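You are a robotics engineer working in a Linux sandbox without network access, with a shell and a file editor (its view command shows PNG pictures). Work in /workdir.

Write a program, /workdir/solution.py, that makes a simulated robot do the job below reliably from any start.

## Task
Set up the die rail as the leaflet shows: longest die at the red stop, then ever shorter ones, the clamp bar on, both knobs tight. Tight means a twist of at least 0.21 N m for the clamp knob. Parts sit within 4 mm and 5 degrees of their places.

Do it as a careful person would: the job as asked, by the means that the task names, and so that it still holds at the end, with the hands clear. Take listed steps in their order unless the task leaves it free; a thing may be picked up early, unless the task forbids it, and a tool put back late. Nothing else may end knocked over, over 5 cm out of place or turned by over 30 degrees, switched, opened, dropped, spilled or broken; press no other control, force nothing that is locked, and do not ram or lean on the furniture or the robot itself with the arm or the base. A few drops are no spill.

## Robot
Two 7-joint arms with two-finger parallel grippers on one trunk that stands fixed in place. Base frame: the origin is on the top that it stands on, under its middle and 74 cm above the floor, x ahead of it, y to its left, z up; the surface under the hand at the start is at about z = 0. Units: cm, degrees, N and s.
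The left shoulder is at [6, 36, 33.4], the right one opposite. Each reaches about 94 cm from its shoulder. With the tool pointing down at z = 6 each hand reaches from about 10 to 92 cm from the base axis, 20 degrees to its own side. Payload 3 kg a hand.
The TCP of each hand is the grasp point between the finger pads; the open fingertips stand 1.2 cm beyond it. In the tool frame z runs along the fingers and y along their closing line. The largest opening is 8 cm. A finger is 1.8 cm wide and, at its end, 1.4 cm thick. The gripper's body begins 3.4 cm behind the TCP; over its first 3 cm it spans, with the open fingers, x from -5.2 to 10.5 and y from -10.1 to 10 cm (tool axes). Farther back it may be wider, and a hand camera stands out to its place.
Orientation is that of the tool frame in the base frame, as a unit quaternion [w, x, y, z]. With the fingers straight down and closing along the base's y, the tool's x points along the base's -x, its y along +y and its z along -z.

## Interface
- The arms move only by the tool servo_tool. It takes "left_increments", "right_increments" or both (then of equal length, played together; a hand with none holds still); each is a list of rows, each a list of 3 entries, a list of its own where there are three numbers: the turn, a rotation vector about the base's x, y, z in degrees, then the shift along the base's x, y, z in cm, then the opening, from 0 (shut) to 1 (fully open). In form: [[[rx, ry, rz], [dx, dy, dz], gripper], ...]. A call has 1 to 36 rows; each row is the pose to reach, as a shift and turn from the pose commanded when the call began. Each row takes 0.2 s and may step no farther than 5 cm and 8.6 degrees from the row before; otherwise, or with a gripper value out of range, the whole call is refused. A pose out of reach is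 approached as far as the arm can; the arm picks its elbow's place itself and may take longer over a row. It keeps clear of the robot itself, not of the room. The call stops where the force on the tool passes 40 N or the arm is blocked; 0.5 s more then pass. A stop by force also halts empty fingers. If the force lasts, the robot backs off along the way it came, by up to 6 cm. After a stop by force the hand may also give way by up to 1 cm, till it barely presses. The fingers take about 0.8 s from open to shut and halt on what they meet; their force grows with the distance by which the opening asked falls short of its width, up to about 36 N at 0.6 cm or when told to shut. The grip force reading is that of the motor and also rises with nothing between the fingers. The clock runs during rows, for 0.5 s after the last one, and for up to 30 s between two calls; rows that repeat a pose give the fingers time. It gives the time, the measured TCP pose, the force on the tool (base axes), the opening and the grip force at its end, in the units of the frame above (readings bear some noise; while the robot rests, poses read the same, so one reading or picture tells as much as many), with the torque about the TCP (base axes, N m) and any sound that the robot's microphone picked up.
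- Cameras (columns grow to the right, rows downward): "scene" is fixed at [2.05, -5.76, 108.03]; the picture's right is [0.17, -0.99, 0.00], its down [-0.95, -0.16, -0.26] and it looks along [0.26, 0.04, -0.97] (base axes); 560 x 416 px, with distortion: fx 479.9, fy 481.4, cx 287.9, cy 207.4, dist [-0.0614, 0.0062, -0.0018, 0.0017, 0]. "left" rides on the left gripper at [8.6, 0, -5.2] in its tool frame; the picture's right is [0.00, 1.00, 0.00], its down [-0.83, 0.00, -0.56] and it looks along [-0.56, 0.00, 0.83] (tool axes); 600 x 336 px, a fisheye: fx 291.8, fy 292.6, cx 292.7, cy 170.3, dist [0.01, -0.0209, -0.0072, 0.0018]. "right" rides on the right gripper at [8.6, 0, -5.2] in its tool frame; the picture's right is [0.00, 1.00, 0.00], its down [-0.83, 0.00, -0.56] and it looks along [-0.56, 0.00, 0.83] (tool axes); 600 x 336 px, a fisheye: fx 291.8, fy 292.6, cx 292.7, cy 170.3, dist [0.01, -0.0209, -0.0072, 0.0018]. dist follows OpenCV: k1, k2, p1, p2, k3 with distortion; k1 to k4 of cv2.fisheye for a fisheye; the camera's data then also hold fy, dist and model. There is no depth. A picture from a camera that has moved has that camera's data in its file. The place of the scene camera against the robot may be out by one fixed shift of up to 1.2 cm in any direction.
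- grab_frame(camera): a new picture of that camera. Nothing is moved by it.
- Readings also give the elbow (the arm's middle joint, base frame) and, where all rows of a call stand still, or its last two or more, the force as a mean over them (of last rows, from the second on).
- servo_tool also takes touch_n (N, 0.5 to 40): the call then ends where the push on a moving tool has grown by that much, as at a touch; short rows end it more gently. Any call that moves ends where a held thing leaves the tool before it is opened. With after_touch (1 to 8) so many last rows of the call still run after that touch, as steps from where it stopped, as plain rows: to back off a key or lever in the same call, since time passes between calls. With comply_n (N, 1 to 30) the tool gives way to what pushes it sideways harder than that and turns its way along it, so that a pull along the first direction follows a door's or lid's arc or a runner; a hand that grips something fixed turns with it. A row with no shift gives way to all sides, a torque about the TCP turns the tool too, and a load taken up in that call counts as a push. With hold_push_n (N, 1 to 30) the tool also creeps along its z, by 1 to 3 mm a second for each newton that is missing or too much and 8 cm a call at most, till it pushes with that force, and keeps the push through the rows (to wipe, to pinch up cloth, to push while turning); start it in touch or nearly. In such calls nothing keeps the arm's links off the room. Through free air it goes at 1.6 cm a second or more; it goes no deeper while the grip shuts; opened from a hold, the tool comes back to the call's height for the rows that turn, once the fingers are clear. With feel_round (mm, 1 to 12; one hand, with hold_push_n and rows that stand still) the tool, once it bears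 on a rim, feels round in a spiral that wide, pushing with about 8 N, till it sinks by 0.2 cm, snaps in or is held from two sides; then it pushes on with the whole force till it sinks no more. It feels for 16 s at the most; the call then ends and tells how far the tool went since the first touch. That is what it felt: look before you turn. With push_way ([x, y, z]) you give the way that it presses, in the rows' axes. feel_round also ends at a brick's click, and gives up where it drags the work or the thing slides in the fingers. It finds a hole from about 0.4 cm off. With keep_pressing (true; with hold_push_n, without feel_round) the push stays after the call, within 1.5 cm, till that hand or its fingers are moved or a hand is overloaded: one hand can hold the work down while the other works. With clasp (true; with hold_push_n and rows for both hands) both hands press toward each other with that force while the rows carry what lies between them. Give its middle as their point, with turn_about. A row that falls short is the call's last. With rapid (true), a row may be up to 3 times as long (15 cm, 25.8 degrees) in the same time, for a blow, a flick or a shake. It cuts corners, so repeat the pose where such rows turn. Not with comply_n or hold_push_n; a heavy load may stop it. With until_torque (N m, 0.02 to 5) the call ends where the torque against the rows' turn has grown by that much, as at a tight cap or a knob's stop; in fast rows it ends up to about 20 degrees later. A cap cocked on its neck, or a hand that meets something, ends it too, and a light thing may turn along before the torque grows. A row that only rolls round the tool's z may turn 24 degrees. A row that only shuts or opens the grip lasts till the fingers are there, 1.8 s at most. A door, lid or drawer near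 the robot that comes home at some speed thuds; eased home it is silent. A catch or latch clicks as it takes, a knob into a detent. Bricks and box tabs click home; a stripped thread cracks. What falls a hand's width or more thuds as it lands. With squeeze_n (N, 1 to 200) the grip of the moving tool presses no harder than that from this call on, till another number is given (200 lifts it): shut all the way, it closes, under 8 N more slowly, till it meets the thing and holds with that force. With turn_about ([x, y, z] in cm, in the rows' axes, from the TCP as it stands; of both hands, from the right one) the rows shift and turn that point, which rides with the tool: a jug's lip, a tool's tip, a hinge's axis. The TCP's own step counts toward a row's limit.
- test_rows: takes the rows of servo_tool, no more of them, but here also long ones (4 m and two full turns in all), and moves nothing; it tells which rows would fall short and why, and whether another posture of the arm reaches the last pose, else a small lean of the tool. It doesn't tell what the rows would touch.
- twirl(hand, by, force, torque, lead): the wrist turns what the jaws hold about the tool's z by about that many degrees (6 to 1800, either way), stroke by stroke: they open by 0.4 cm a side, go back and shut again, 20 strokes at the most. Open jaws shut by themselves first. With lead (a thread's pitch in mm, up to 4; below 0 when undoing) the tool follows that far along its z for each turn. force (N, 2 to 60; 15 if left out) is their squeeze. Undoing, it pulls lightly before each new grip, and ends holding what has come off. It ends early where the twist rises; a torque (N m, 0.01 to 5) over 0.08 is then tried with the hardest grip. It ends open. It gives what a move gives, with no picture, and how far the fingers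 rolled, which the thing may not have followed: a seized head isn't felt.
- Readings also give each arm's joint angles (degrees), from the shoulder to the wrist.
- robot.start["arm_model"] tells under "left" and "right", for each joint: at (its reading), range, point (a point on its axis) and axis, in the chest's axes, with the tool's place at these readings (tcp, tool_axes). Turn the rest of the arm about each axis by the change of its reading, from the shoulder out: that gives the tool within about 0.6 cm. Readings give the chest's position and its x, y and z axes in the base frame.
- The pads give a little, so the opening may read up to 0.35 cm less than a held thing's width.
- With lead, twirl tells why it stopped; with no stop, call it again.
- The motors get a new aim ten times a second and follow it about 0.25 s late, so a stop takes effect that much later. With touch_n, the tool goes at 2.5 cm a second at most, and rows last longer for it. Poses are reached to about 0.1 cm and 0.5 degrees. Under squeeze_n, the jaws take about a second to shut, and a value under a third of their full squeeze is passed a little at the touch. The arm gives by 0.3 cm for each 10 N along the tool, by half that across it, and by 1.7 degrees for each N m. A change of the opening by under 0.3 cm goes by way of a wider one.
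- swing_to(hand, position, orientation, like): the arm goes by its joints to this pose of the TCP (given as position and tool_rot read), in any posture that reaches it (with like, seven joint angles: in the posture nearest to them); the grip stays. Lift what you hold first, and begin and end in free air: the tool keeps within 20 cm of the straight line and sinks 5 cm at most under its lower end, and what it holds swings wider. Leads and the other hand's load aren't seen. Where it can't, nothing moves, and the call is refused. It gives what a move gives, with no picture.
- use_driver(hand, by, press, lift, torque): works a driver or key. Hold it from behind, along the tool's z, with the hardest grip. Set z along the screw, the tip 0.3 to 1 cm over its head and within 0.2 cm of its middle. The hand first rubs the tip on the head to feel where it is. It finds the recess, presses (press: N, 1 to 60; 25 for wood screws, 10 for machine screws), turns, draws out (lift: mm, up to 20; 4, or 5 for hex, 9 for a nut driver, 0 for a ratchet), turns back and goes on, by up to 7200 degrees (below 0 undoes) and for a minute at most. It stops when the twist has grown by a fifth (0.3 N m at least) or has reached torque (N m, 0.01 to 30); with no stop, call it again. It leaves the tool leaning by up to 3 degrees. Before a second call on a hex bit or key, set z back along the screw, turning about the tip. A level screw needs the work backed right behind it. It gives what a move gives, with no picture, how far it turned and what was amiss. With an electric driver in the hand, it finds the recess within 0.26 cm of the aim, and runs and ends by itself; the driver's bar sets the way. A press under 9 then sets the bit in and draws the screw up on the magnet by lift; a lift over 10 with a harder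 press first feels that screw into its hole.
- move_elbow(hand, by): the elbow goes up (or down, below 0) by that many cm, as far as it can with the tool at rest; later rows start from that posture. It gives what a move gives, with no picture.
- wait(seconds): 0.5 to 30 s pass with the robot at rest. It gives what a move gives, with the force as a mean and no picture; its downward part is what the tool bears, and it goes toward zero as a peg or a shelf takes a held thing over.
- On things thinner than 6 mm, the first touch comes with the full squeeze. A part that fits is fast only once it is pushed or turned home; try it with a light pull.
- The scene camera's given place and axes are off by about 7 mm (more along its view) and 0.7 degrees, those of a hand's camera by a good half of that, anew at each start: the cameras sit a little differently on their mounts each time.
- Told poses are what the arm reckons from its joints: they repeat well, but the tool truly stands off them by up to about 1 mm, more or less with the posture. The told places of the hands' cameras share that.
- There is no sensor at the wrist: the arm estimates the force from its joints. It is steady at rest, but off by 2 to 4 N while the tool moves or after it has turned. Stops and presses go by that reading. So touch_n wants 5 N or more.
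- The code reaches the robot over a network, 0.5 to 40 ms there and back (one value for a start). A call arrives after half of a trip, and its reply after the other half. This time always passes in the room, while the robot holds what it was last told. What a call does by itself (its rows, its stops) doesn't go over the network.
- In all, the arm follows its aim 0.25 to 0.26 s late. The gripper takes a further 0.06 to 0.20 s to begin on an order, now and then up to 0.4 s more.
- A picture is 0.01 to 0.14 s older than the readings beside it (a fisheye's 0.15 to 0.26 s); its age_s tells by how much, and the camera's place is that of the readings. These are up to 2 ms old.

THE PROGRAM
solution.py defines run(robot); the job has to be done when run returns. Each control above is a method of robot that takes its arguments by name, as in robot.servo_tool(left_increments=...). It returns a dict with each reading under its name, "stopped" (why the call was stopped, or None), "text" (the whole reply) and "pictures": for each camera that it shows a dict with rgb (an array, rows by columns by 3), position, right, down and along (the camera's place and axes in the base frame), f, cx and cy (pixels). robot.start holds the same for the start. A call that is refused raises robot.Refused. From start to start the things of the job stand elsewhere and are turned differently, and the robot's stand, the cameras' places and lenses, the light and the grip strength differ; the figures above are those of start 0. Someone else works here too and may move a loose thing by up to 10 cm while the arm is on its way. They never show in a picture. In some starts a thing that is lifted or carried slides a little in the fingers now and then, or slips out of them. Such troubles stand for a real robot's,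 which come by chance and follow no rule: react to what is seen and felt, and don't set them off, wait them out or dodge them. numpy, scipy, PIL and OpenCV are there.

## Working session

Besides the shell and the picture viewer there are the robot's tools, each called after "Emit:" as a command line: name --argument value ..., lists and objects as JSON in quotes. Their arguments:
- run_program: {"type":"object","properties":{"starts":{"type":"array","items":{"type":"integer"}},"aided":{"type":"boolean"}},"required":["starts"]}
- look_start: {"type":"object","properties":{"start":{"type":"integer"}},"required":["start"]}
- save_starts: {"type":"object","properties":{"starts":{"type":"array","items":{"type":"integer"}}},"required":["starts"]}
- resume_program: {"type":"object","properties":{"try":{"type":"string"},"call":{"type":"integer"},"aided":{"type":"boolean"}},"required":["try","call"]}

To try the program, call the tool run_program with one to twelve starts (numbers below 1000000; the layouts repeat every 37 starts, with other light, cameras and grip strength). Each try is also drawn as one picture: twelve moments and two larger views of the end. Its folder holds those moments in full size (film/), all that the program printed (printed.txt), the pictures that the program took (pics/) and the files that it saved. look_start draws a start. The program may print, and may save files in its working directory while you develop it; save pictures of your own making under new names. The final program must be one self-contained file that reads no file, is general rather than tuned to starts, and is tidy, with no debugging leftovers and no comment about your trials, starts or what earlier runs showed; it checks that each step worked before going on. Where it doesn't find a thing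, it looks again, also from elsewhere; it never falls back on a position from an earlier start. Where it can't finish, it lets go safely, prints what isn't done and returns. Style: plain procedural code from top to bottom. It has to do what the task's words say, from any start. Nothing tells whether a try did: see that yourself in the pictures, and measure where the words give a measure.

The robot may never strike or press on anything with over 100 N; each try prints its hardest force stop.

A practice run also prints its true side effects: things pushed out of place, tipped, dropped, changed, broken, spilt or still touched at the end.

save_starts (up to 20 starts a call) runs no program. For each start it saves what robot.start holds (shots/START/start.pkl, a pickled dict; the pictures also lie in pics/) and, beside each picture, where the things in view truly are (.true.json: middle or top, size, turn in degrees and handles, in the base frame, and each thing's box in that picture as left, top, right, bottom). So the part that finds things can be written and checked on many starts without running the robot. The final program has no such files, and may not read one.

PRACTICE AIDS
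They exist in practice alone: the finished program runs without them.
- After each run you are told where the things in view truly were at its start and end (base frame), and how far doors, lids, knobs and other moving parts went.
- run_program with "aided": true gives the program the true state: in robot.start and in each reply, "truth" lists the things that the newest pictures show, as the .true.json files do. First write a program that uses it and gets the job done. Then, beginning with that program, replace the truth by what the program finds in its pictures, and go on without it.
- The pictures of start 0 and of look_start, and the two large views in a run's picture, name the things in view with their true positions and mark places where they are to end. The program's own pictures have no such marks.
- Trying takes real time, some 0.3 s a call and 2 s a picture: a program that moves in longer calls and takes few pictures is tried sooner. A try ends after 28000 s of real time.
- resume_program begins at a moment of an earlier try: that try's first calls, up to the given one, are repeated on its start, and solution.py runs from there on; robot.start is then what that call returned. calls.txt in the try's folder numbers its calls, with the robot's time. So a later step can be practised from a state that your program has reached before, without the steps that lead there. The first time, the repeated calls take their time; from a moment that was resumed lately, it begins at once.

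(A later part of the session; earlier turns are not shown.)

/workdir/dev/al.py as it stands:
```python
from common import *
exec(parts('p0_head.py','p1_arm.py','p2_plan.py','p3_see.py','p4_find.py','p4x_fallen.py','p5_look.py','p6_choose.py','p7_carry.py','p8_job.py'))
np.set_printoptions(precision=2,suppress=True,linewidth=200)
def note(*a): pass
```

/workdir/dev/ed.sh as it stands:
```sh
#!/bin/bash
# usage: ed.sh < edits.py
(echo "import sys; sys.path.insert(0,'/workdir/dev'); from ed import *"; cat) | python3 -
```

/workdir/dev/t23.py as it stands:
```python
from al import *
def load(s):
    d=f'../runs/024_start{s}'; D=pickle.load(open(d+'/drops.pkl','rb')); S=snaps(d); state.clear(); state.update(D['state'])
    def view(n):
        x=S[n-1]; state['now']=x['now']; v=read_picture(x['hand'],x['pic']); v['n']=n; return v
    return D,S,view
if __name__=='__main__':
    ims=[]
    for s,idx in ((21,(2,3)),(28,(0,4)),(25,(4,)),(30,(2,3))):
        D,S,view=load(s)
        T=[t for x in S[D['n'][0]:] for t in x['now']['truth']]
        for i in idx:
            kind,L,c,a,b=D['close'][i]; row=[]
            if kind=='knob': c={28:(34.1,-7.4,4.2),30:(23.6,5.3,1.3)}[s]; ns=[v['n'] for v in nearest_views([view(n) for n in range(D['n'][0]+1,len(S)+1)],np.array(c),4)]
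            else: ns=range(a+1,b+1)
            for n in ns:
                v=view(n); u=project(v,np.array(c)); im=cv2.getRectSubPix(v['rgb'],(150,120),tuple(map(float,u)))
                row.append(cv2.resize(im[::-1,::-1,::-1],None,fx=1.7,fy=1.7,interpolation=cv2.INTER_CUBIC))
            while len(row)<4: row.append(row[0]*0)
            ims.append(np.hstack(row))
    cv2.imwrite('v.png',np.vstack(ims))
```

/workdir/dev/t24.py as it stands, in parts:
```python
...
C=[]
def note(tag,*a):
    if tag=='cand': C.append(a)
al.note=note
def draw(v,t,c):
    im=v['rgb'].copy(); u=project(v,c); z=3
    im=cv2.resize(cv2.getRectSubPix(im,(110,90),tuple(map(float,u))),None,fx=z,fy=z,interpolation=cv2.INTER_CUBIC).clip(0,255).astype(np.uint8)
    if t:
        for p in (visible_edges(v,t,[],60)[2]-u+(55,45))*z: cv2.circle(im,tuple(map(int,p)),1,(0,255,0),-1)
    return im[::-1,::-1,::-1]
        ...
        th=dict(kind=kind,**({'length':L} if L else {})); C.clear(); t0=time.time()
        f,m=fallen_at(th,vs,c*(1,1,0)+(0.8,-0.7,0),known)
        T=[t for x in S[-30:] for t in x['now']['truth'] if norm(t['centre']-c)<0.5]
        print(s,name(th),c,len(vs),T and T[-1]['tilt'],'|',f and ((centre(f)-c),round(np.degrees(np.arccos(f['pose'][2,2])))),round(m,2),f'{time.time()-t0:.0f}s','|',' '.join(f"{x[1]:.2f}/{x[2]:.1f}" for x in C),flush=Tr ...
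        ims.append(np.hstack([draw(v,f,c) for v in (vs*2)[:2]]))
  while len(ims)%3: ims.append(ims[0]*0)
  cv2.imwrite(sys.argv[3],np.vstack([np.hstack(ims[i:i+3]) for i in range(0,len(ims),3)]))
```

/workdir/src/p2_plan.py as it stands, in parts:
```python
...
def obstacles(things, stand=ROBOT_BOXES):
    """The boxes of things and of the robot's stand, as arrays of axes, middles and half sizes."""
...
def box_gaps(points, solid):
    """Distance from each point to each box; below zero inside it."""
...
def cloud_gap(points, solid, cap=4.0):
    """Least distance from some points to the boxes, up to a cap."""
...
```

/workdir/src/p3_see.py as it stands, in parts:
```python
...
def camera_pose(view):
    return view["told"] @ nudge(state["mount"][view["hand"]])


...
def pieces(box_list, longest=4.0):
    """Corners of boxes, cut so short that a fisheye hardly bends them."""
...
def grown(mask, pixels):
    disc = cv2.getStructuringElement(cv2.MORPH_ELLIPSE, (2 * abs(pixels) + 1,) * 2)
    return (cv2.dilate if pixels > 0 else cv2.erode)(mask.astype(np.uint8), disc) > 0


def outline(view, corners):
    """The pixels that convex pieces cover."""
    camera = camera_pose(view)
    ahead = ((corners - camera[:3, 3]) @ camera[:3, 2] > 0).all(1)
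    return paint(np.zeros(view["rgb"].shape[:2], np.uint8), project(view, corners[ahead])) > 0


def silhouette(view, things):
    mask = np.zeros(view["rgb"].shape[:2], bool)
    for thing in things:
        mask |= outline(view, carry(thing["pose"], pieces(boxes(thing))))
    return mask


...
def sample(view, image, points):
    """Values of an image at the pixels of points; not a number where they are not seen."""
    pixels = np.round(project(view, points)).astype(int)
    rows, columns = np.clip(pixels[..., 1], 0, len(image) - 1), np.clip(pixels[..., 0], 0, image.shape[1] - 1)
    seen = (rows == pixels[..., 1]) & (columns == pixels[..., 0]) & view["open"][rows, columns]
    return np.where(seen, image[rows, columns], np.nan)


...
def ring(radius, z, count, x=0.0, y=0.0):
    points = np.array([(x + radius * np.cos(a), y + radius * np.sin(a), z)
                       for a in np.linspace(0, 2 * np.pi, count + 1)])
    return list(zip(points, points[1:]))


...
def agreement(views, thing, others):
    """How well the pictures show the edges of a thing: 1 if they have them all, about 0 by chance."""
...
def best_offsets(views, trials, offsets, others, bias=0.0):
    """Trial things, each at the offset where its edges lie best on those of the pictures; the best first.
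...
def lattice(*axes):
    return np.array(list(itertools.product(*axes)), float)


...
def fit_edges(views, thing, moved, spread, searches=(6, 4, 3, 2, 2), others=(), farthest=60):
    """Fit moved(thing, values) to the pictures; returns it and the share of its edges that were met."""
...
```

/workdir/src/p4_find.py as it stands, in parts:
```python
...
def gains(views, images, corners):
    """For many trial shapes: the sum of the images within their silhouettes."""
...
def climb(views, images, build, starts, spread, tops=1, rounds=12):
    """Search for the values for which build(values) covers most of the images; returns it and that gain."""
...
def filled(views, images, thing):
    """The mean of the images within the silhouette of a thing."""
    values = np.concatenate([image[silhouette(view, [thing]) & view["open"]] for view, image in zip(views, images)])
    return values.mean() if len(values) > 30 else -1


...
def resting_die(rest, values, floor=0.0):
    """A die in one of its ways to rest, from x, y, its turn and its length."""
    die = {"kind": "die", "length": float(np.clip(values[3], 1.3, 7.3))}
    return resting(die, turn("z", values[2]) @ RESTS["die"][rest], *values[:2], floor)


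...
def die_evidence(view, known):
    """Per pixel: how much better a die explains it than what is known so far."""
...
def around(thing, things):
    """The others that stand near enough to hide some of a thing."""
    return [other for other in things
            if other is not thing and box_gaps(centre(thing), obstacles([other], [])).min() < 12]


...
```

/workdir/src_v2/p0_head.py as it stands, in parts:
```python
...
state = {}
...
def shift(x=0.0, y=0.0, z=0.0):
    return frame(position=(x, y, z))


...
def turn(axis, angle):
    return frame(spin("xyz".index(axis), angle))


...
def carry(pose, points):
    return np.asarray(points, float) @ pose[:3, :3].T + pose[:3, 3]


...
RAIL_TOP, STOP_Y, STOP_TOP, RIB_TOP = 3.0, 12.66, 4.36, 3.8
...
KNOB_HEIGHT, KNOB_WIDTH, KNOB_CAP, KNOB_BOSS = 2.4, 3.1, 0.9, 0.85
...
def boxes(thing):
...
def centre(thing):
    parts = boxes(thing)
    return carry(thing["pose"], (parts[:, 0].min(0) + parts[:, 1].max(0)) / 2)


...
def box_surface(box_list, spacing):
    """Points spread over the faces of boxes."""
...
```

```bash
cd /workdir/dev; export OMP_NUM_THREADS=1 OPENBLAS_NUM_THREADS=1; cat > ../src/p4x_fallen.py <<'E'


# ---------------------------------------------------------------- finding a part that has fallen

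def evidence(thing, view, known):
    """Per pixel: how much better a missing die or knob explains it than what is known."""
    image = die_evidence(view, known)
    clear = view["open"] & ~grown(silhouette(view, [other for other in known if other["kind"] in ("die", "knob")]), 1)
    bar = silhouette(view, [other for other in known if other["kind"] == "bar"])
    image = np.where(grown(bar, -2) & clear, 0.7 - 1.4 * view["yellow"], image)
    if thing["kind"] == "die":
        return image
    dark = np.maximum(np.clip((0.8 - view["light"]) / 0.25, 0, 1), view["red"])
    tops = pieces([((-3.1, -12, RAIL_TOP), (-0.8, 12, RAIL_TOP)), ((0.8, -12, RAIL_TOP), (2.1, 12, RAIL_TOP))])
    on_rail = outline(view, carry(state["rail"]["pose"], tops)) & clear & ~bar
    return np.where(on_rail, 2 * dark - 1, np.where(image > 0, image * (1.3 * dark - 0.3), image))


def posed(thing, values):
    """A thing from the place of its middle, the way it leans, how far, and its turn about its own axis."""
    pose = shift(*values[:3]) @ turn("z", values[3]) @ turn("y", values[4]) @ turn("z", values[5])
    return {**thing, "pose": pose @ shift(*-centre({**thing, "pose": np.eye(4)}))}


def middle_of(views, images, spot):
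    """The middle of what the images show above a spot."""
    cells = spot + lattice(np.arange(-4, 4.1, 0.5), np.arange(-4, 4.1, 0.5), np.arange(0.5, 10, 0.5))
    shown = sum(np.nan_to_num(sample(view, cv2.blur(image, (9, 9)), cells)) for view, image in zip(views, images))
    return cells[shown >= shown.max() - 0.2 * abs(shown.max())].mean(0)


def fallen_knob(knob, views, images, spot):
    """A knob that lies in any way about a spot, from its dark outline and its red cap; None if there is none."""
    def cap_gain(knob):
        cap = carry(knob["pose"], np.array(ring(KNOB_CAP, KNOB_HEIGHT, 12))[:, 0])
        facing = [view for view in views if (camera_pose(view)[:3, 3] - cap[0]) @ knob["pose"][:3, 2] > 0]
        return gains(facing, [view["open"] * (2 * view["red"] - 1) for view in facing], cap[None, None])[0]

    middle = middle_of(views, images, spot)
    rests = [(0, 0), (0, 180)] + list(itertools.product(range(0, 360, 15), (60, 90)))
    fits = [climb(views, images, lambda values: posed(knob, (*values, *rest, 0)), [middle], (0.6, 0.6, 0.6))
            for rest in rests]
    note("knobs", [(rest, round(gain), round(cap_gain(fit))) for rest, (fit, gain) in zip(rests, fits)])
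    found, _ = max(fits, key=lambda fit: fit[1] + 2 * cap_gain(fit[0]))
    return found if filled(views, images, found) > 0.25 else None


def fallen_die(die, views, images, spot, known):
    """A die that lies in any way about a spot, from its outline and its edges; None if there is none."""
    middle = middle_of(views, images, spot)
    fits = []
    for _ in range(12):
        starts = [(*middle, *angles) for angles in state["random"].uniform(0, 360, (60, 3))]
        fits.append(climb(views, images, lambda values: posed(die, values), starts, [0.6] * 3 + [18] * 3, rounds=22))
    roughs = [fit for fit, _ in sorted(fits, key=lambda fit: -fit[1])[:8]]
    others = around(roughs[0], known)
    floors = [boxes(host)[0, 1, 2] for host in others
              if host["kind"] in ("rail", "holder") and box_gaps(spot, obstacles([host], [])).min() < 3]
    steps = np.arange(-4.4, 4.41, 0.2)
    for floor in [0] + floors:
        trials = [resting_die(rest, (*spot[:2], yaw, die["length"]), floor)
                  for rest in ("side", "end") for yaw in range(0, 360, 6)]
        roughs += best_offsets(views, trials, lattice(steps, steps, [0]), [])[:5]
    fits = [fit_edges(views, rough, tumbled, [0.3] * 3 + [5] * 3, (5, 4, 3, 2, 2), others)[0] for rough in roughs]
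    fits = [(agreement(views, fit, others), fit) for fit in fits
            if cloud_gap(carry(fit["pose"], box_surface(boxes(fit), 1)), obstacles(others, [])) > -0.4]
    note("dies", [round(merit, 2) for merit, _ in fits])
    merit, found = max(fits + [(0, None)], key=lambda fit: fit[0])
    return found if merit > 0.44 else None
E
python3 - <<'E'
s=open('t24.py').read()
s=s.replace("if tag=='cand': C.append(a)","if tag=='dies': C.extend(sorted(a[0])[::-1][:9])\n    if tag=='knobs': C.extend(sorted(a[0],key=lambda x:-x[1]-2*x[2])[:5])")
s=s.replace("f,m=fallen_at(th,vs,c*(1,1,0)+(0.8,-0.7,0),known)","sp=c*(1,1,0)+(0.8,-0.7,0); im=[evidence(th,v,known) for v in vs]; f=fallen_knob(th,vs,im,sp) if kind=='knob' else fallen_die(th,vs,im,sp,known); m=f and filled(vs,im,f) or 0")
s=s.replace("""' '.join(f"{x[1]:.2f}/{x[2]:.1f}" for x in C)""","*C")
s=s.replace("for v in (vs*2)[:2]]))","for v in (vs*2)[:2]]))\n        if kind=='knob': ims+=[np.hstack([draw({**v,'rgb':np.dstack([i*127+128]*3).astype(np.float32)},f,c) for v,i in list(zip(vs,im))[k:k+2]]) for k in (0,2)]")
open('t24.py','w').write(s)
E
python3 t24.py 21,27,28,30,9,25 knob v.png
```

```text
21 knob [ 28.6 -44.3   1.5] 5 90 | (array([ 0.07,  0.06, -0.05]), 90) 0.84 2s | ((150, 90), 3219, 12) ((135, 90), 3158, -20) ((165, 90), 3061, 8) ((0, 180), 3009, 0) ((180, 90), 2870, 3)
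27 knob [ 60.7 -33.8   1.3] 5 60 | (array([-0.1 ,  0.08, -0.1 ]), 60) 0.71 2s | ((210, 60), 4031, 620) ((195, 60), 3945, 610) ((225, 60), 3837, 371) ((180, 60), 3777, 360) ((210, 90), 3720, 181)
28 knob [34.1 -7.4  4.2] 5 178 | (array([ 0.23, -0.06, -0.31]), 180) 0.27 2s | ((0, 180), 1568, 0) ((90, 90), 1518, -162) ((75, 90), 1513, -212) ((105, 90), 1476, -208) ((225, 90), 1368, -179)
30 knob [23.6  5.3  1.3] 5 60 | (array([ 0.03, -0.12,  0.04]), 60) 0.72 2s | ((180, 60), 3278, 371) ((165, 60), 3147, 303) ((195, 60), 3144, 247) ((180, 90), 3140, 128) ((165, 90), 3089, 123)
9 knob [24.4 11.7  2.2] 5 0 | (array([-0.  ,  0.03,  0.05]), 0) 0.26 2s | ((0, 0), 1426, 1025) ((165, 60), 1448, 65) ((195, 60), 1389, 82) ((180, 60), 1404, 74) ((210, 60), 1389, 60)
25 knob [15.9 -2.3  1.2] 5 180 | (array([ 0.1 , -0.  ,  0.09]), 180) 0.52 2s | ((0, 180), 2878, 0) ((165, 90), 2798, -141) ((180, 90), 2818, -167) ((150, 90), 2718, -119) ((135, 90), 2716, -136)
```

View /workdir/dev/v.png

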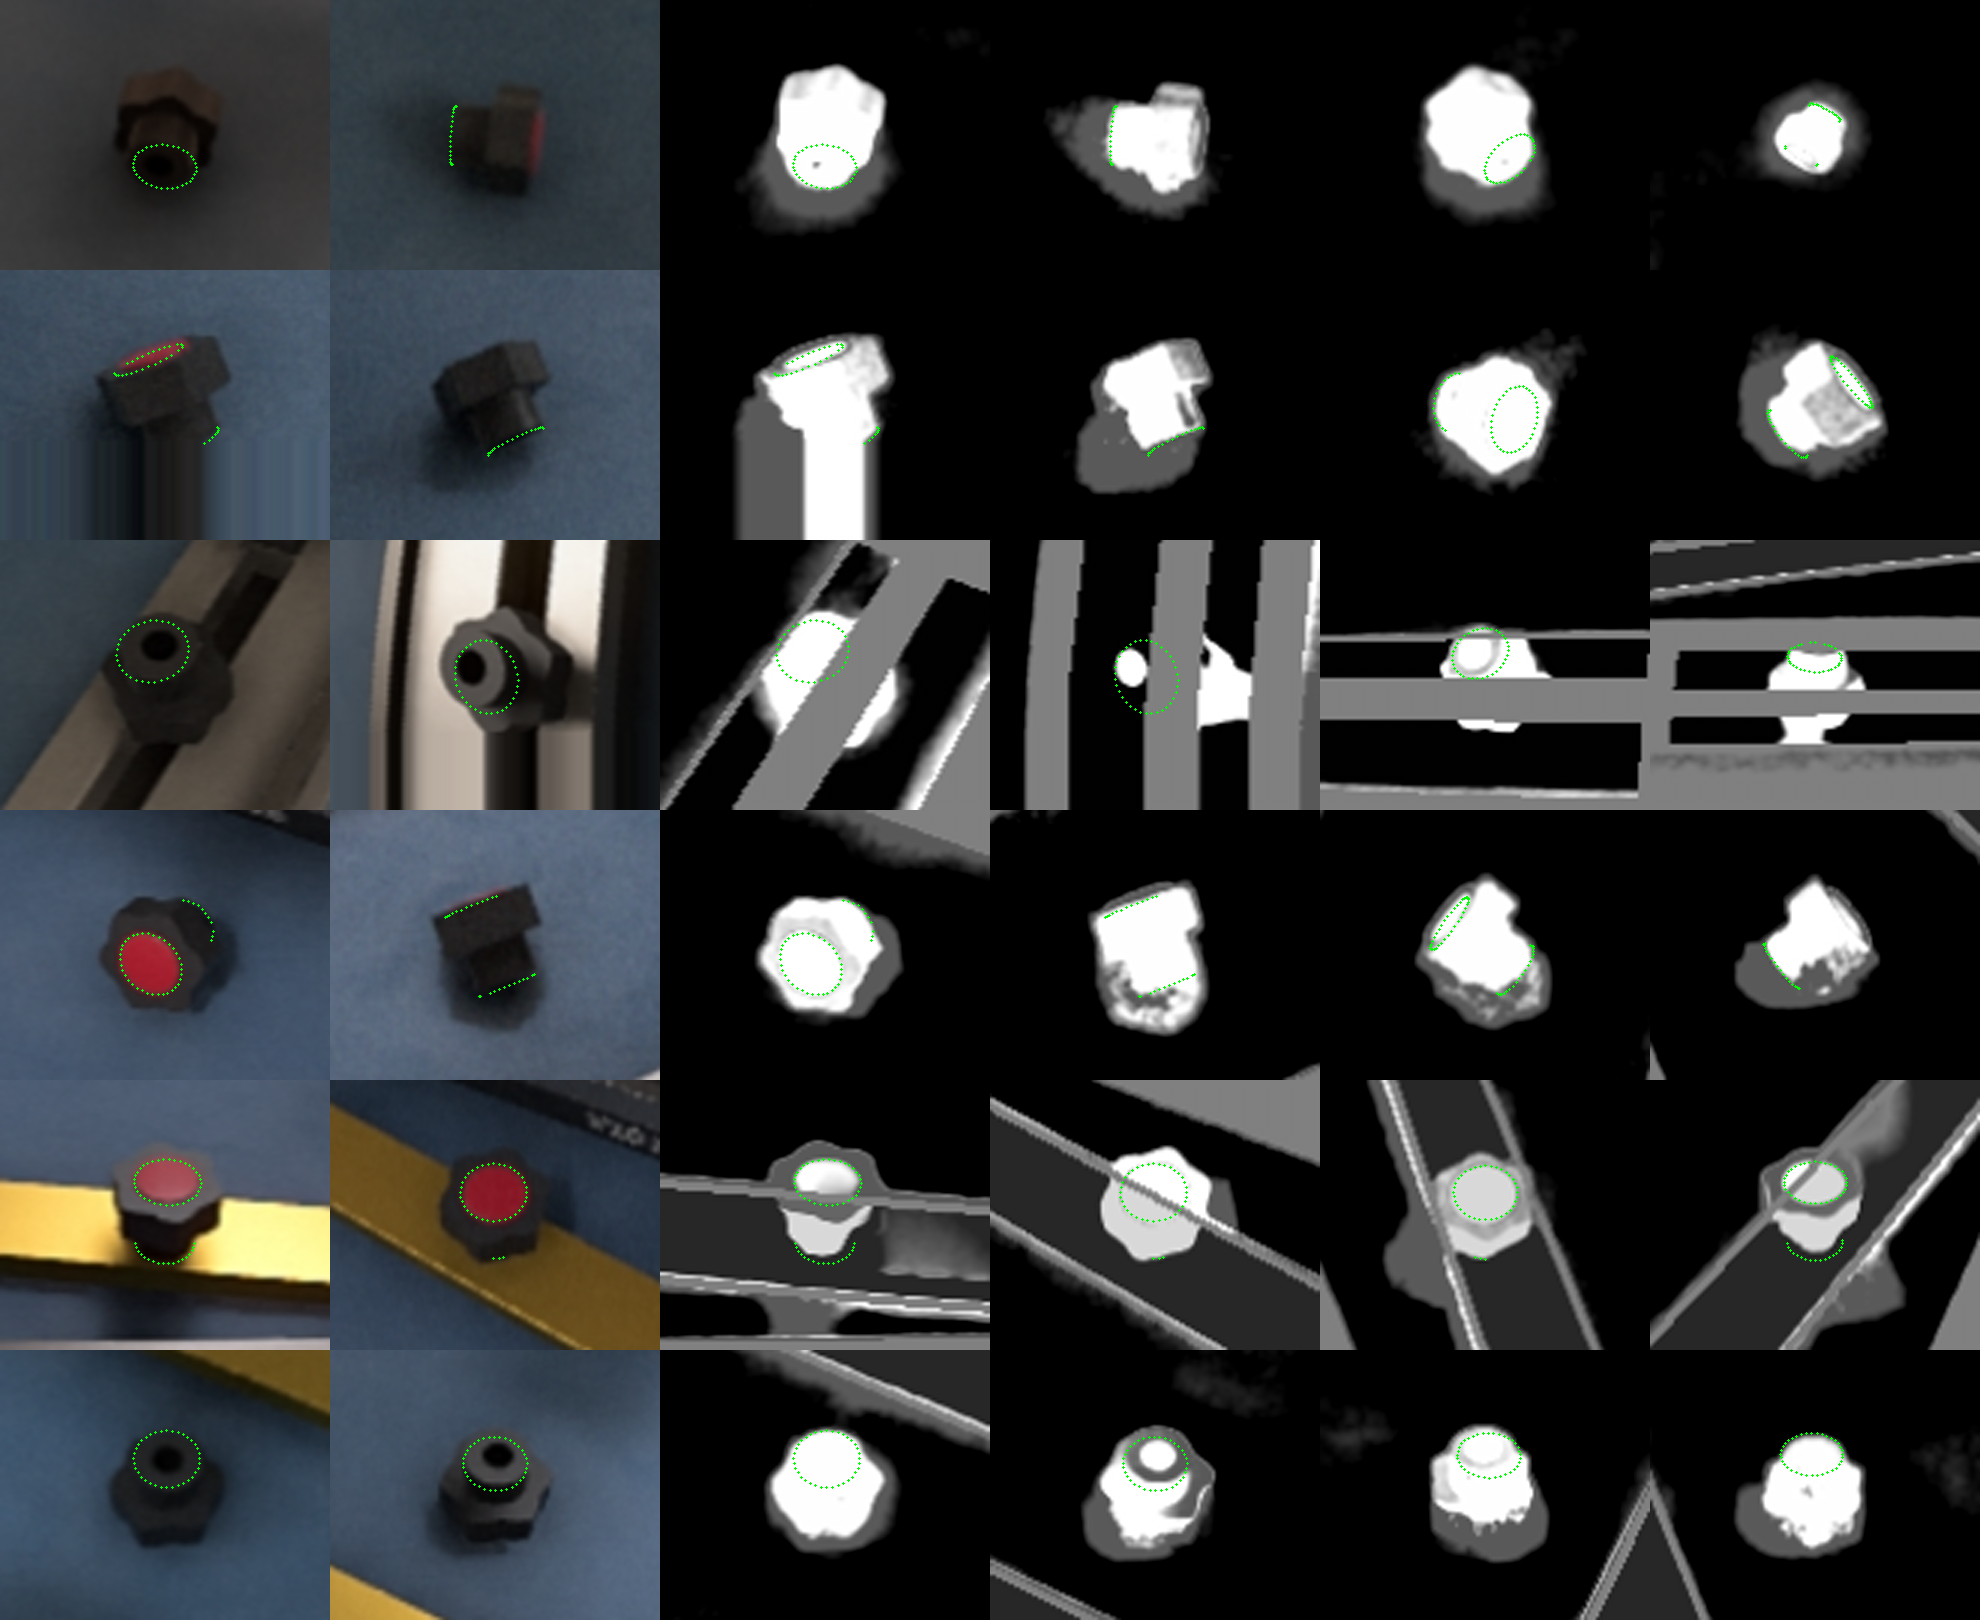

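```bash
cd /workdir && ls -la . src dev | head -120 && wc -l src/*.py && cat build.sh ed.sh
```

```text
.:
total 148
drwxr-xr-x 11 agent agent  4096 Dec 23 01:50 .
drwxr-xr-x 22 root  root   4096 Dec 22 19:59 ..
drwxr-xr-x  2 agent agent  4096 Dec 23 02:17 __pycache__
-rwxr-xr-x  1 agent agent   107 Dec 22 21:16 build.sh
drwxr-xr-x  2 agent agent  4096 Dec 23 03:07 dev
drwxr-xr-x  2 agent agent  4096 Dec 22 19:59 pics
drwxr-xr-x 56 agent agent  4096 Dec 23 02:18 runs
drwxr-xr-x 39 agent agent  4096 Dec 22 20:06 shots
-rw-r--r--  1 agent agent 99175 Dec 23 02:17 solution.py
drwxr-xr-x  2 agent agent  4096 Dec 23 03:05 src
drwxr-xr-x  2 agent agent  4096 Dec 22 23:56 src_v1
drwxr-xr-x  2 agent agent  4096 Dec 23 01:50 src_v2
drwxr-xr-x  3 agent agent  4096 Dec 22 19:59 start0

dev:
total 12288
drwxr-xr-x  2 agent agent    4096 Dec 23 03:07 .
drwxr-xr-x 11 agent agent    4096 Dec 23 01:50 ..
-rw-r--r--  1 agent agent     954 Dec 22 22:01 a.txt
-rw-r--r--  1 agent agent     247 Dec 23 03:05 al.py
-rw-r--r--  1 agent agent     896 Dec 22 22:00 b.txt
-rw-r--r--  1 agent agent    1150 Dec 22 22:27 b1.py
-rw-r--r--  1 agent agent    1922 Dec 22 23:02 b2.py
-rw-r--r--  1 agent agent    3178 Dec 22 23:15 b3.py
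-rw-r--r--  1 agent agent     650 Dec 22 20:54 common.py
-rw-r--r--  1 agent agent    4310 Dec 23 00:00 dbg.py
-rw-r--r--  1 agent agent    1650 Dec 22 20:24 e3.py
-rw-r--r--  1 agent agent     443 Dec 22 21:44 e4.py
-rw-r--r--  1 agent agent    1726 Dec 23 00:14 e5.py
-rw-r--r--  1 agent agent    3379 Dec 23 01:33 e6.py
-rw-r--r--  1 agent agent    2102 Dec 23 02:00 e7.py
-rw-r--r--  1 agent agent    3363 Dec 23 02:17 e8.py
-rw-r--r--  1 agent agent     277 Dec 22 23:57 ed.py
-rwxr-xr-x  1 agent agent     128 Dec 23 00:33 ed.sh
-rw-r--r--  1 agent agent    1148 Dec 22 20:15 g.pkl
-rw-r--r--  1 agent agent    1336 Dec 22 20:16 g2.pkl
-rw-r--r--  1 agent agent 4305376 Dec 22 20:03 grid.png
-rw-r--r--  1 agent agent    2313 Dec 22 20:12 kin.py
-rw-r--r--  1 agent agent    1826 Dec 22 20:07 lib0.py
-rw-r--r--  1 agent agent    5130 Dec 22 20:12 lib1.py
-rw-r--r--  1 agent agent    6490 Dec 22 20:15 meas.py
-rw-r--r--  1 agent agent    2014 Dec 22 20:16 meas2.py
-rw-r--r--  1 agent agent    1105 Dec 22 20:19 meas3.py
-rw-r--r--  1 agent agent     781 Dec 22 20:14 mont.py
-rwxr-xr-x  1 agent agent     307 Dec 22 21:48 par.sh
-rw-r--r--  1 agent agent     565 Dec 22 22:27 res.py
-rw-r--r--  1 agent agent 1966532 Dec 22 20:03 s0.png
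-rw-r--r--  1 agent agent 1994529 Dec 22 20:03 s1.png
-rw-r--r--  1 agent agent     930 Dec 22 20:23 t1.py
-rw-r--r--  1 agent agent     684 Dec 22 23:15 t10.py
-rw-r--r--  1 agent agent    1662 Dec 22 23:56 t11.py
-rw-r--r--  1 agent agent    1111 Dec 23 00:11 t12.py
-rw-r--r--  1 agent agent     767 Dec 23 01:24 t13.py
-rw-r--r--  1 agent agent    1832 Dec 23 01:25 t14.py
-rw-r--r--  1 agent agent    1738 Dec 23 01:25 t15.py
-rw-r--r--  1 agent agent    1351 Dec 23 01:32 t16.py
-rw-r--r--  1 agent agent    1174 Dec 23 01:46 t17.py
-rw-r--r--  1 agent agent     486 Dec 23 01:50 t18.py
-rw-r--r--  1 agent agent    1343 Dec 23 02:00 t19.py
-rw-r--r--  1 agent agent     612 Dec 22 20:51 t2.py
-rw-r--r--  1 agent agent    1198 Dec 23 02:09 t20.py
-rw-r--r--  1 agent agent     879 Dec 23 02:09 t21.py
-rw-r--r--  1 agent agent     627 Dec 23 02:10 t22.py
-rw-r--r--  1 agent agent    1129 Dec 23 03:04 t23.py
-rw-r--r--  1 agent agent    2153 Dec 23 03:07 t24.py
-rw-r--r--  1 agent agent     683 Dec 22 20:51 t3.py
-rw-r--r--  1 agent agent    2525 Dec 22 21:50 t4.py
-rw-r--r--  1 agent agent    3817 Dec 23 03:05 t5.py
-rw-r--r--  1 agent agent     829 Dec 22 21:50 t6.py
-rw-r--r--  1 agent agent     859 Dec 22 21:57 t7.py
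-rw-r--r--  1 agent agent    1181 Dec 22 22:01 t8.py
-rw-r--r--  1 agent agent     651 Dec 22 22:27 t9.py
-rw-r--r--  1 agent agent     697 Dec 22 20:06 tab.py
-rw-r--r--  1 agent agent 1806484 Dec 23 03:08 v.png
-rw-r--r--  1 agent agent    1808 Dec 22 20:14 vis0.py
-rw-r--r--  1 agent agent 2260545 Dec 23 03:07 w.png

src:
total 128
drwxr-xr-x  2 agent agent  4096 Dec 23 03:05 .
drwxr-xr-x 11 agent agent  4096 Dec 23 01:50 ..
-rw-r--r--  1 agent agent  4957 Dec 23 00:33 p0_head.py
-rw-r--r--  1 agent agent  5443 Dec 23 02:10 p1_arm.py
-rw-r--r--  1 agent agent 11574 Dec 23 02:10 p2_plan.py
-rw-r--r--  1 agent agent 16835 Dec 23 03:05 p3_see.py
-rw-r--r--  1 agent agent 15739 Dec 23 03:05 p4_find.py
-rw-r--r--  1 agent agent  4142 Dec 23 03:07 p4x_fallen.py
-rw-r--r--  1 agent agent  8329 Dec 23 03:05 p5_look.py
-rw-r--r--  1 agent agent  8988 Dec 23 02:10 p6_choose.py
-rw-r--r--  1 agent agent  6178 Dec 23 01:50 p7_carry.py
-rw-r--r--  1 agent agent 13900 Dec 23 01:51 p8_job.py
  148 src/p0_head.py
   98 src/p1_arm.py
  261 src/p2_plan.py
  338 src/p3_see.py
  303 src/p4_find.py
   69 src/p4x_fallen.py
  175 src/p5_look.py
  177 src/p6_choose.py
  161 src/p7_carry.py
  309 src/p8_job.py
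 2039 total
#!/bin/bash
cd /workdir; cat src/p[0-9]*.py dev/dbg.py $@ > solution.py; python3 -m py_compile solution.pycat: ed.sh: No such file or directory
```

```bash
cd /workdir && cat src/p0_head.py src/p1_arm.py
```

```text
"""Set up the die rail: seven dies from the red stop on, the clamp bar, two tight knobs.

Lengths are in cm and angles in degrees. A pose is a 4 x 4 matrix in the base frame.
"""
import itertools

import cv2
import numpy as np
from numpy.linalg import inv, norm
from scipy.ndimage import gaussian_filter1d, map_coordinates
from scipy.spatial import cKDTree
from scipy.spatial.transform import Rotation


class Setback(Exception):
    """A step did not work out; it is tried again from a new look."""


# What is known of the robot and the table; run() fills it in.
state = {}
HANDS = ("left", "right")
OTHER = {"left": "right", "right": "left"}


# ---------------------------------------------------------------- poses

def frame(rotation=None, position=(0, 0, 0)):
    pose = np.eye(4)
    if rotation is not None:
        pose[:3, :3] = rotation
    pose[:3, 3] = position
    return pose


def shift(x=0.0, y=0.0, z=0.0):
    return frame(position=(x, y, z))


def spin(axis, angle):
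    """Rotation matrices about the axis 0, 1 or 2, for one angle or many."""
    angle = np.radians(angle)
    i, j = (axis + 1) % 3, (axis + 2) % 3
    rotation = np.zeros(np.shape(angle) + (3, 3))
    rotation[..., axis, axis] = 1
    rotation[..., i, i] = rotation[..., j, j] = np.cos(angle)
    rotation[..., j, i] = np.sin(angle)
    rotation[..., i, j] = -np.sin(angle)
    return rotation


def turn(axis, angle):
    return frame(spin("xyz".index(axis), angle))


def nudge(six):
    """The pose made of a shift and a rotation vector."""
    return frame(Rotation.from_rotvec(six[3:], degrees=True).as_matrix(), six[:3])


def rotation_vector(rotation):
    return Rotation.from_matrix(rotation[:3, :3]).as_rotvec(degrees=True)


def carry(pose, points):
    return np.asarray(points, float) @ pose[:3, :3].T + pose[:3, 3]


def heading(vector):
    return np.degrees(np.arctan2(vector[1], vector[0]))


def wrap(angle, period=360):
    return (angle + period / 2) % period - period / 2


DOWN = turn("y", 180)


# ---------------------------------------------------------------- shapes, as boxes (low corner, high corner)

DIE_LENGTHS = (7.0, 5.0, 4.0, 3.0, 2.5, 2.0, 1.5)
DIE_HEIGHT, DIE_BODY, DIE_SHOULDERS, TANG_HEIGHT = 5.2, 1.6, 3.0, 1.2
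RAIL_TOP, STOP_Y, STOP_TOP, RIB_TOP = 3.0, 12.66, 4.36, 3.8
STUD_X, STUD_Y, STUD_TOP = -2.4, 16.5, 5.6
SEAT_Z = RAIL_TOP - TANG_HEIGHT
BAR_WIDTH, BAR_THICKNESS = 3.0, 1.0
KNOB_HEIGHT, KNOB_WIDTH, KNOB_CAP, KNOB_BOSS = 2.4, 3.1, 0.9, 0.85
LEAFLET_LEAN = 30
CORNERS = np.array(list(itertools.product((0, 1), repeat=3)), bool)

# The rail's y runs along the slot towards the red stop. A die's x runs along its length, from
# the middle of its foot. The leaflet's y runs along the lower edge of its sheet.
BOXES = {
    "rail": [((-4.45, -19, 0), (-0.65, 19, RAIL_TOP)), ((0.65, -19, 0), (2.24, 19, RAIL_TOP)),
             ((-0.65, STOP_Y, RAIL_TOP), (2.04, 14.3, STOP_TOP)),
             ((-0.65, -14.3, RAIL_TOP), (2.04, -STOP_Y, STOP_TOP)),
             ((-3.82, -18, RAIL_TOP), (-3.24, 18, RIB_TOP)), ((-4.45, -19, 0), (2.24, 19, 1.6)),
             ((-2.75, 16.15, RAIL_TOP), (-2.05, 16.85, STUD_TOP)),
             ((-2.75, -16.85, RAIL_TOP), (-2.05, -16.15, STUD_TOP))],
    "holder": [((-2.5, -11.5, 0), (-0.7, 11.5, 2.2)), ((0.7, -11.5, 0), (2.5, 11.5, 2.2)),
               ((-2.5, -11.5, 0), (2.5, 11.5, 0.8))],
    "bar": [((-1.5, -18, 0), (1.5, 18, BAR_THICKNESS))],
    "knob": [((-x * radius, -y * radius, low), (x * radius, y * radius, high))
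             for radius, low, high in ((1.58, 1.15, KNOB_HEIGHT), (KNOB_BOSS, 0, 1.15))
             for x, y in ((0.7, 0.7), (0.92, 0.38), (0.38, 0.92))],
    "leaflet": [((0, -21, 0), (0.4, 21, 30.6))],
}


def boxes(thing):
    if thing["kind"] != "die":
        return np.array(BOXES[thing["kind"]], float)
    half = thing["length"] / 2
    return np.array([((-half, -0.64, 0), (half, 0.64, TANG_HEIGHT + 0.1)),
                     ((-half, -1.5, TANG_HEIGHT), (half, 1.5, 2.0)),
                     ((-half, -0.8, 1.9), (half, 0.8, DIE_HEIGHT))])


def box_corners(thing):
    parts = boxes(thing)
    return np.where(CORNERS, parts[:, 1:], parts[:, :1])


def centre(thing):
    parts = boxes(thing)
    return carry(thing["pose"], (parts[:, 0].min(0) + parts[:, 1].max(0)) / 2)


def lowest(thing):
    return carry(thing["pose"], box_corners(thing))[..., 2].min()


def upright(thing):
    return thing["pose"][2, 2] > 0.9


def name(thing):
    return f"{thing['length'] * 10:.0f} mm die" if thing["kind"] == "die" else thing["kind"]


def box_surface(box_list, spacing):
    """Points spread over the faces of boxes."""
    points = []
    for low, high in box_list:
        axes = [np.linspace(a, b, int(np.ceil((b - a) / spacing)) + 1) for a, b in zip(low, high)]
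        grid = np.stack(np.meshgrid(*axes), -1).reshape(-1, 3)
        points.append(grid[(np.isclose(grid, low) | np.isclose(grid, high)).any(1)])
    return np.concatenate(points)


# ---------------------------------------------------------------- the arms' kinematics and outline

SHOULDER = {"left": np.array([6, 36, 33.4]), "right": np.array([6, -36, 33.4])}
JOINT_SIGN = {"left": np.array([-1, 1, -1, -1, -1, -1, -1]), "right": np.array([1, 1, 1, -1, 1, -1, 1])}
JOINT_ZERO = np.array([0, 0, 0, 0, 0, 180, 0])
JOINT_LOW = np.array([-164, -99, -164, 6, -164, -33, -209.0])
JOINT_HIGH = np.array([164, 99, 164, 174, 164, 179, 119.0])
LINK_TWIST = [spin(0, angle) for angle in (0, -90, 90, 90, -90, 90, 90)]
LINK_OFFSET = np.array([[0, 0, 0], [0, 0, 0], [0, -31.6, 0], [8.25, 0, 0], [-8.25, 38.4, 0],
                        [0, 0, 0], [8.8, 0, 0]])
TOOL_LENGTH = 20.7
LONGEST_HOP = np.array([55, 55, 55, 55, 55, 55, 90])
PARKED = np.array([-15, -28, 0, 105, 0, 100, -15.0])

# Balls that cover an arm: link (7 is the tool), middle, radius.
BALLS = np.array([
    (0, 0, 0, -29, 7.8), (0, 0, 0, -23, 6.6), (0, 0, 0, -17, 6), (0, 0, 0, -11, 6.2),
    (0, 0, 3, -5, 6), (0, 0, -3, -5, 6), (0, 0, 7.3, 0, 5.8), (0, 0, -7.3, 0, 5.8),
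    (1, 0, -7, 3, 6), (1, 0, -7, -3, 6), (1, 0, -13, 0, 6), (1, 0, -19, 0, 5.8),
    (2, 0, 0, -9, 6), (2, 3, 0, -4, 6), (3, 0, 0, 6, 5.5), (3, 0, 0, -6, 5.5),
    (3, -4, 4, 0, 6), (3, -8.25, 10, 0, 5.7), (4, 0, 0, -22, 5.5), (4, 0, 4, -17, 4.5),
    (4, 0, 8, -12, 3.2), (4, 0, 9, -6.5, 3.2), (4, 0, 8, 0, 4.8), (4, 0, 3, 0, 5),
    (5, 0, 0, 0, 5.2), (5, 4.5, 0, 0, 5.2), (5, 8.8, 3.8, 0, 4.7), (5, 8.8, -1.5, 0, 4.7),
    (7, 0, 0, -14.2, 4.7), (7, 0, 6.8, -12.3, 2.6), (7, 0, -6.8, -12.3, 2.6),
    (7, 0, 7.6, -5.6, 3), (7, 0, -7.6, -5.6, 3), (7, 0, 7.6, -8.6, 3), (7, 0, -7.6, -8.6, 3),
    (7, 0, 2.6, -6.6, 3.6), (7, 0, -2.6, -6.6, 3.6), (7, 9, 0, -6.5, 2.3), (7, -4, 0, -6.1, 2.5),
    (7, 0, 3.5, -1, 2.6), (7, 0, -3.5, -1, 2.6)])
BALL_LINK, BALL_RADIUS = BALLS[:, 0].astype(int), BALLS[:, 4]
ARM_BALLS = np.arange(8, 31)
LOWER_BALLS, WRIST_BALLS = np.arange(12), np.arange(20, len(BALLS))
# How near the middles of two balls may come; the robot keeps further off the arms' pillars (balls 0 to 7).
BALLS_APART = BALL_RADIUS[:, None] + BALL_RADIUS + 0.5
BALLS_APART[:-2, :8] += 0.9
BALLS_APART[-2:, :8] -= 1.5
PILLAR_RADIUS = 10.3
HAND_BODY = np.concatenate([
    box_surface([((-2, -10.1, -10.5), (2, 10.1, -3.3)), ((-5.2, -1.7, -7.8), (-2, 1.7, -4.4))], 1.4),
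    carry(shift(9, 0, -6.5) @ turn("y", -34), box_surface([((-1.4, -1.6, -1.1), (1.4, 1.6, 1.1))], 1.2)),
    np.linspace((3, 0, -9.2), (8, 0, -7.2), 5)])
FINGER_BOXES = [((-0.9, 0, -0.6), (0.9, 1.4, 1.2)), ((-1, 0.8, -1.5), (1, 2, -0.6)),
                ((-1.05, 1.1, -3.3), (1.05, 2.6, -1.5))]
FINGER = box_surface(FINGER_BOXES, 0.65)


def link_frames(hand, joints):
    """Places and rotations of the seven links and the tool, for one posture or many."""
    angles = np.asarray(joints) * JOINT_SIGN[hand] + JOINT_ZERO
    rotation = np.broadcast_to(np.eye(3), angles.shape[:-1] + (3, 3))
    place, places, rotations = SHOULDER[hand], [], []
    for i in range(7):
        place = place + rotation @ LINK_OFFSET[i]
        rotation = rotation @ LINK_TWIST[i] @ spin(2, angles[..., i])
        places.append(place)
        rotations.append(rotation)
    places.append(place + rotation[..., 2] * TOOL_LENGTH)
    rotations.append(rotation @ spin(2, 180))
    return np.stack(places, -2), np.stack(rotations, -3)


def tool_pose(hand, joints):
    places, rotations = link_frames(hand, joints)
    return frame(rotations[-1], places[-1])


def postures(hand, pose):
    """All postures that reach a pose, in steps of the last joint."""
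    last = np.arange(JOINT_LOW[6] + 1, JOINT_HIGH[6], 3.0) * JOINT_SIGN[hand][6]
    wrist_axes = pose[:3, :3] @ spin(2, 180 - last) @ LINK_TWIST[6].T
    wrist = pose[:3, 3] - TOOL_LENGTH * pose[:3, 2] - LINK_OFFSET[6, 0] * wrist_axes[:, :, 0]
    back = np.einsum("nji,nj->ni", wrist_axes, SHOULDER[hand] - wrist)
    upper, fore = LINK_OFFSET[2] - LINK_OFFSET[3], LINK_OFFSET[4]
    with np.errstate(invalid="ignore"):
        bend = np.arccos((upper @ upper + fore @ fore - (back ** 2).sum(1)) / (2 * norm(upper) * norm(fore)))
        fourth = np.degrees(bend) + heading(upper) - heading(fore)
        span = spin(2, -fourth) @ upper - fore
        roll = np.degrees(np.arcsin(back[:, 2] / span[:, 0]))
    found = []
    for fifth in (roll, 180 - roll):
        sixth = heading((span[:, 0] * np.cos(np.radians(fifth)), span[:, 1])) - heading(back.T)
        chain = (LINK_TWIST[3] @ spin(2, fourth) @ LINK_TWIST[4] @ spin(2, fifth)
                 @ LINK_TWIST[5] @ spin(2, sixth))
        axes = wrist_axes @ np.swapaxes(chain, 1, 2)
        for side in (1, -1):
            first = heading(side * axes[:, :2, 2].T)
            second = side * np.degrees(np.arccos(np.clip(axes[:, 2, 2], -1, 1)))
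            third = heading((-side * axes[:, 2, 0], side * axes[:, 2, 1]))
            found.append(np.stack([first, second, third, fourth, fifth, sixth, last], 1))
    middle = (JOINT_LOW + JOINT_HIGH) / 2
    joints = wrap((np.concatenate(found) - JOINT_ZERO) * JOINT_SIGN[hand] - middle) + middle
    return joints[((joints > JOINT_LOW + 2) & (joints < JOINT_HIGH - 2)).all(1)]


def ball_places(hand, joints):
    places, rotations = link_frames(hand, joints)
    middles = BALLS[:, 1:4] * np.where((BALL_LINK == 4)[:, None] & (hand == "left"), (1, -1, 1), 1)
    return places[..., BALL_LINK, :] + np.einsum("...nij,nj->...ni", rotations[..., BALL_LINK, :, :], middles)
```

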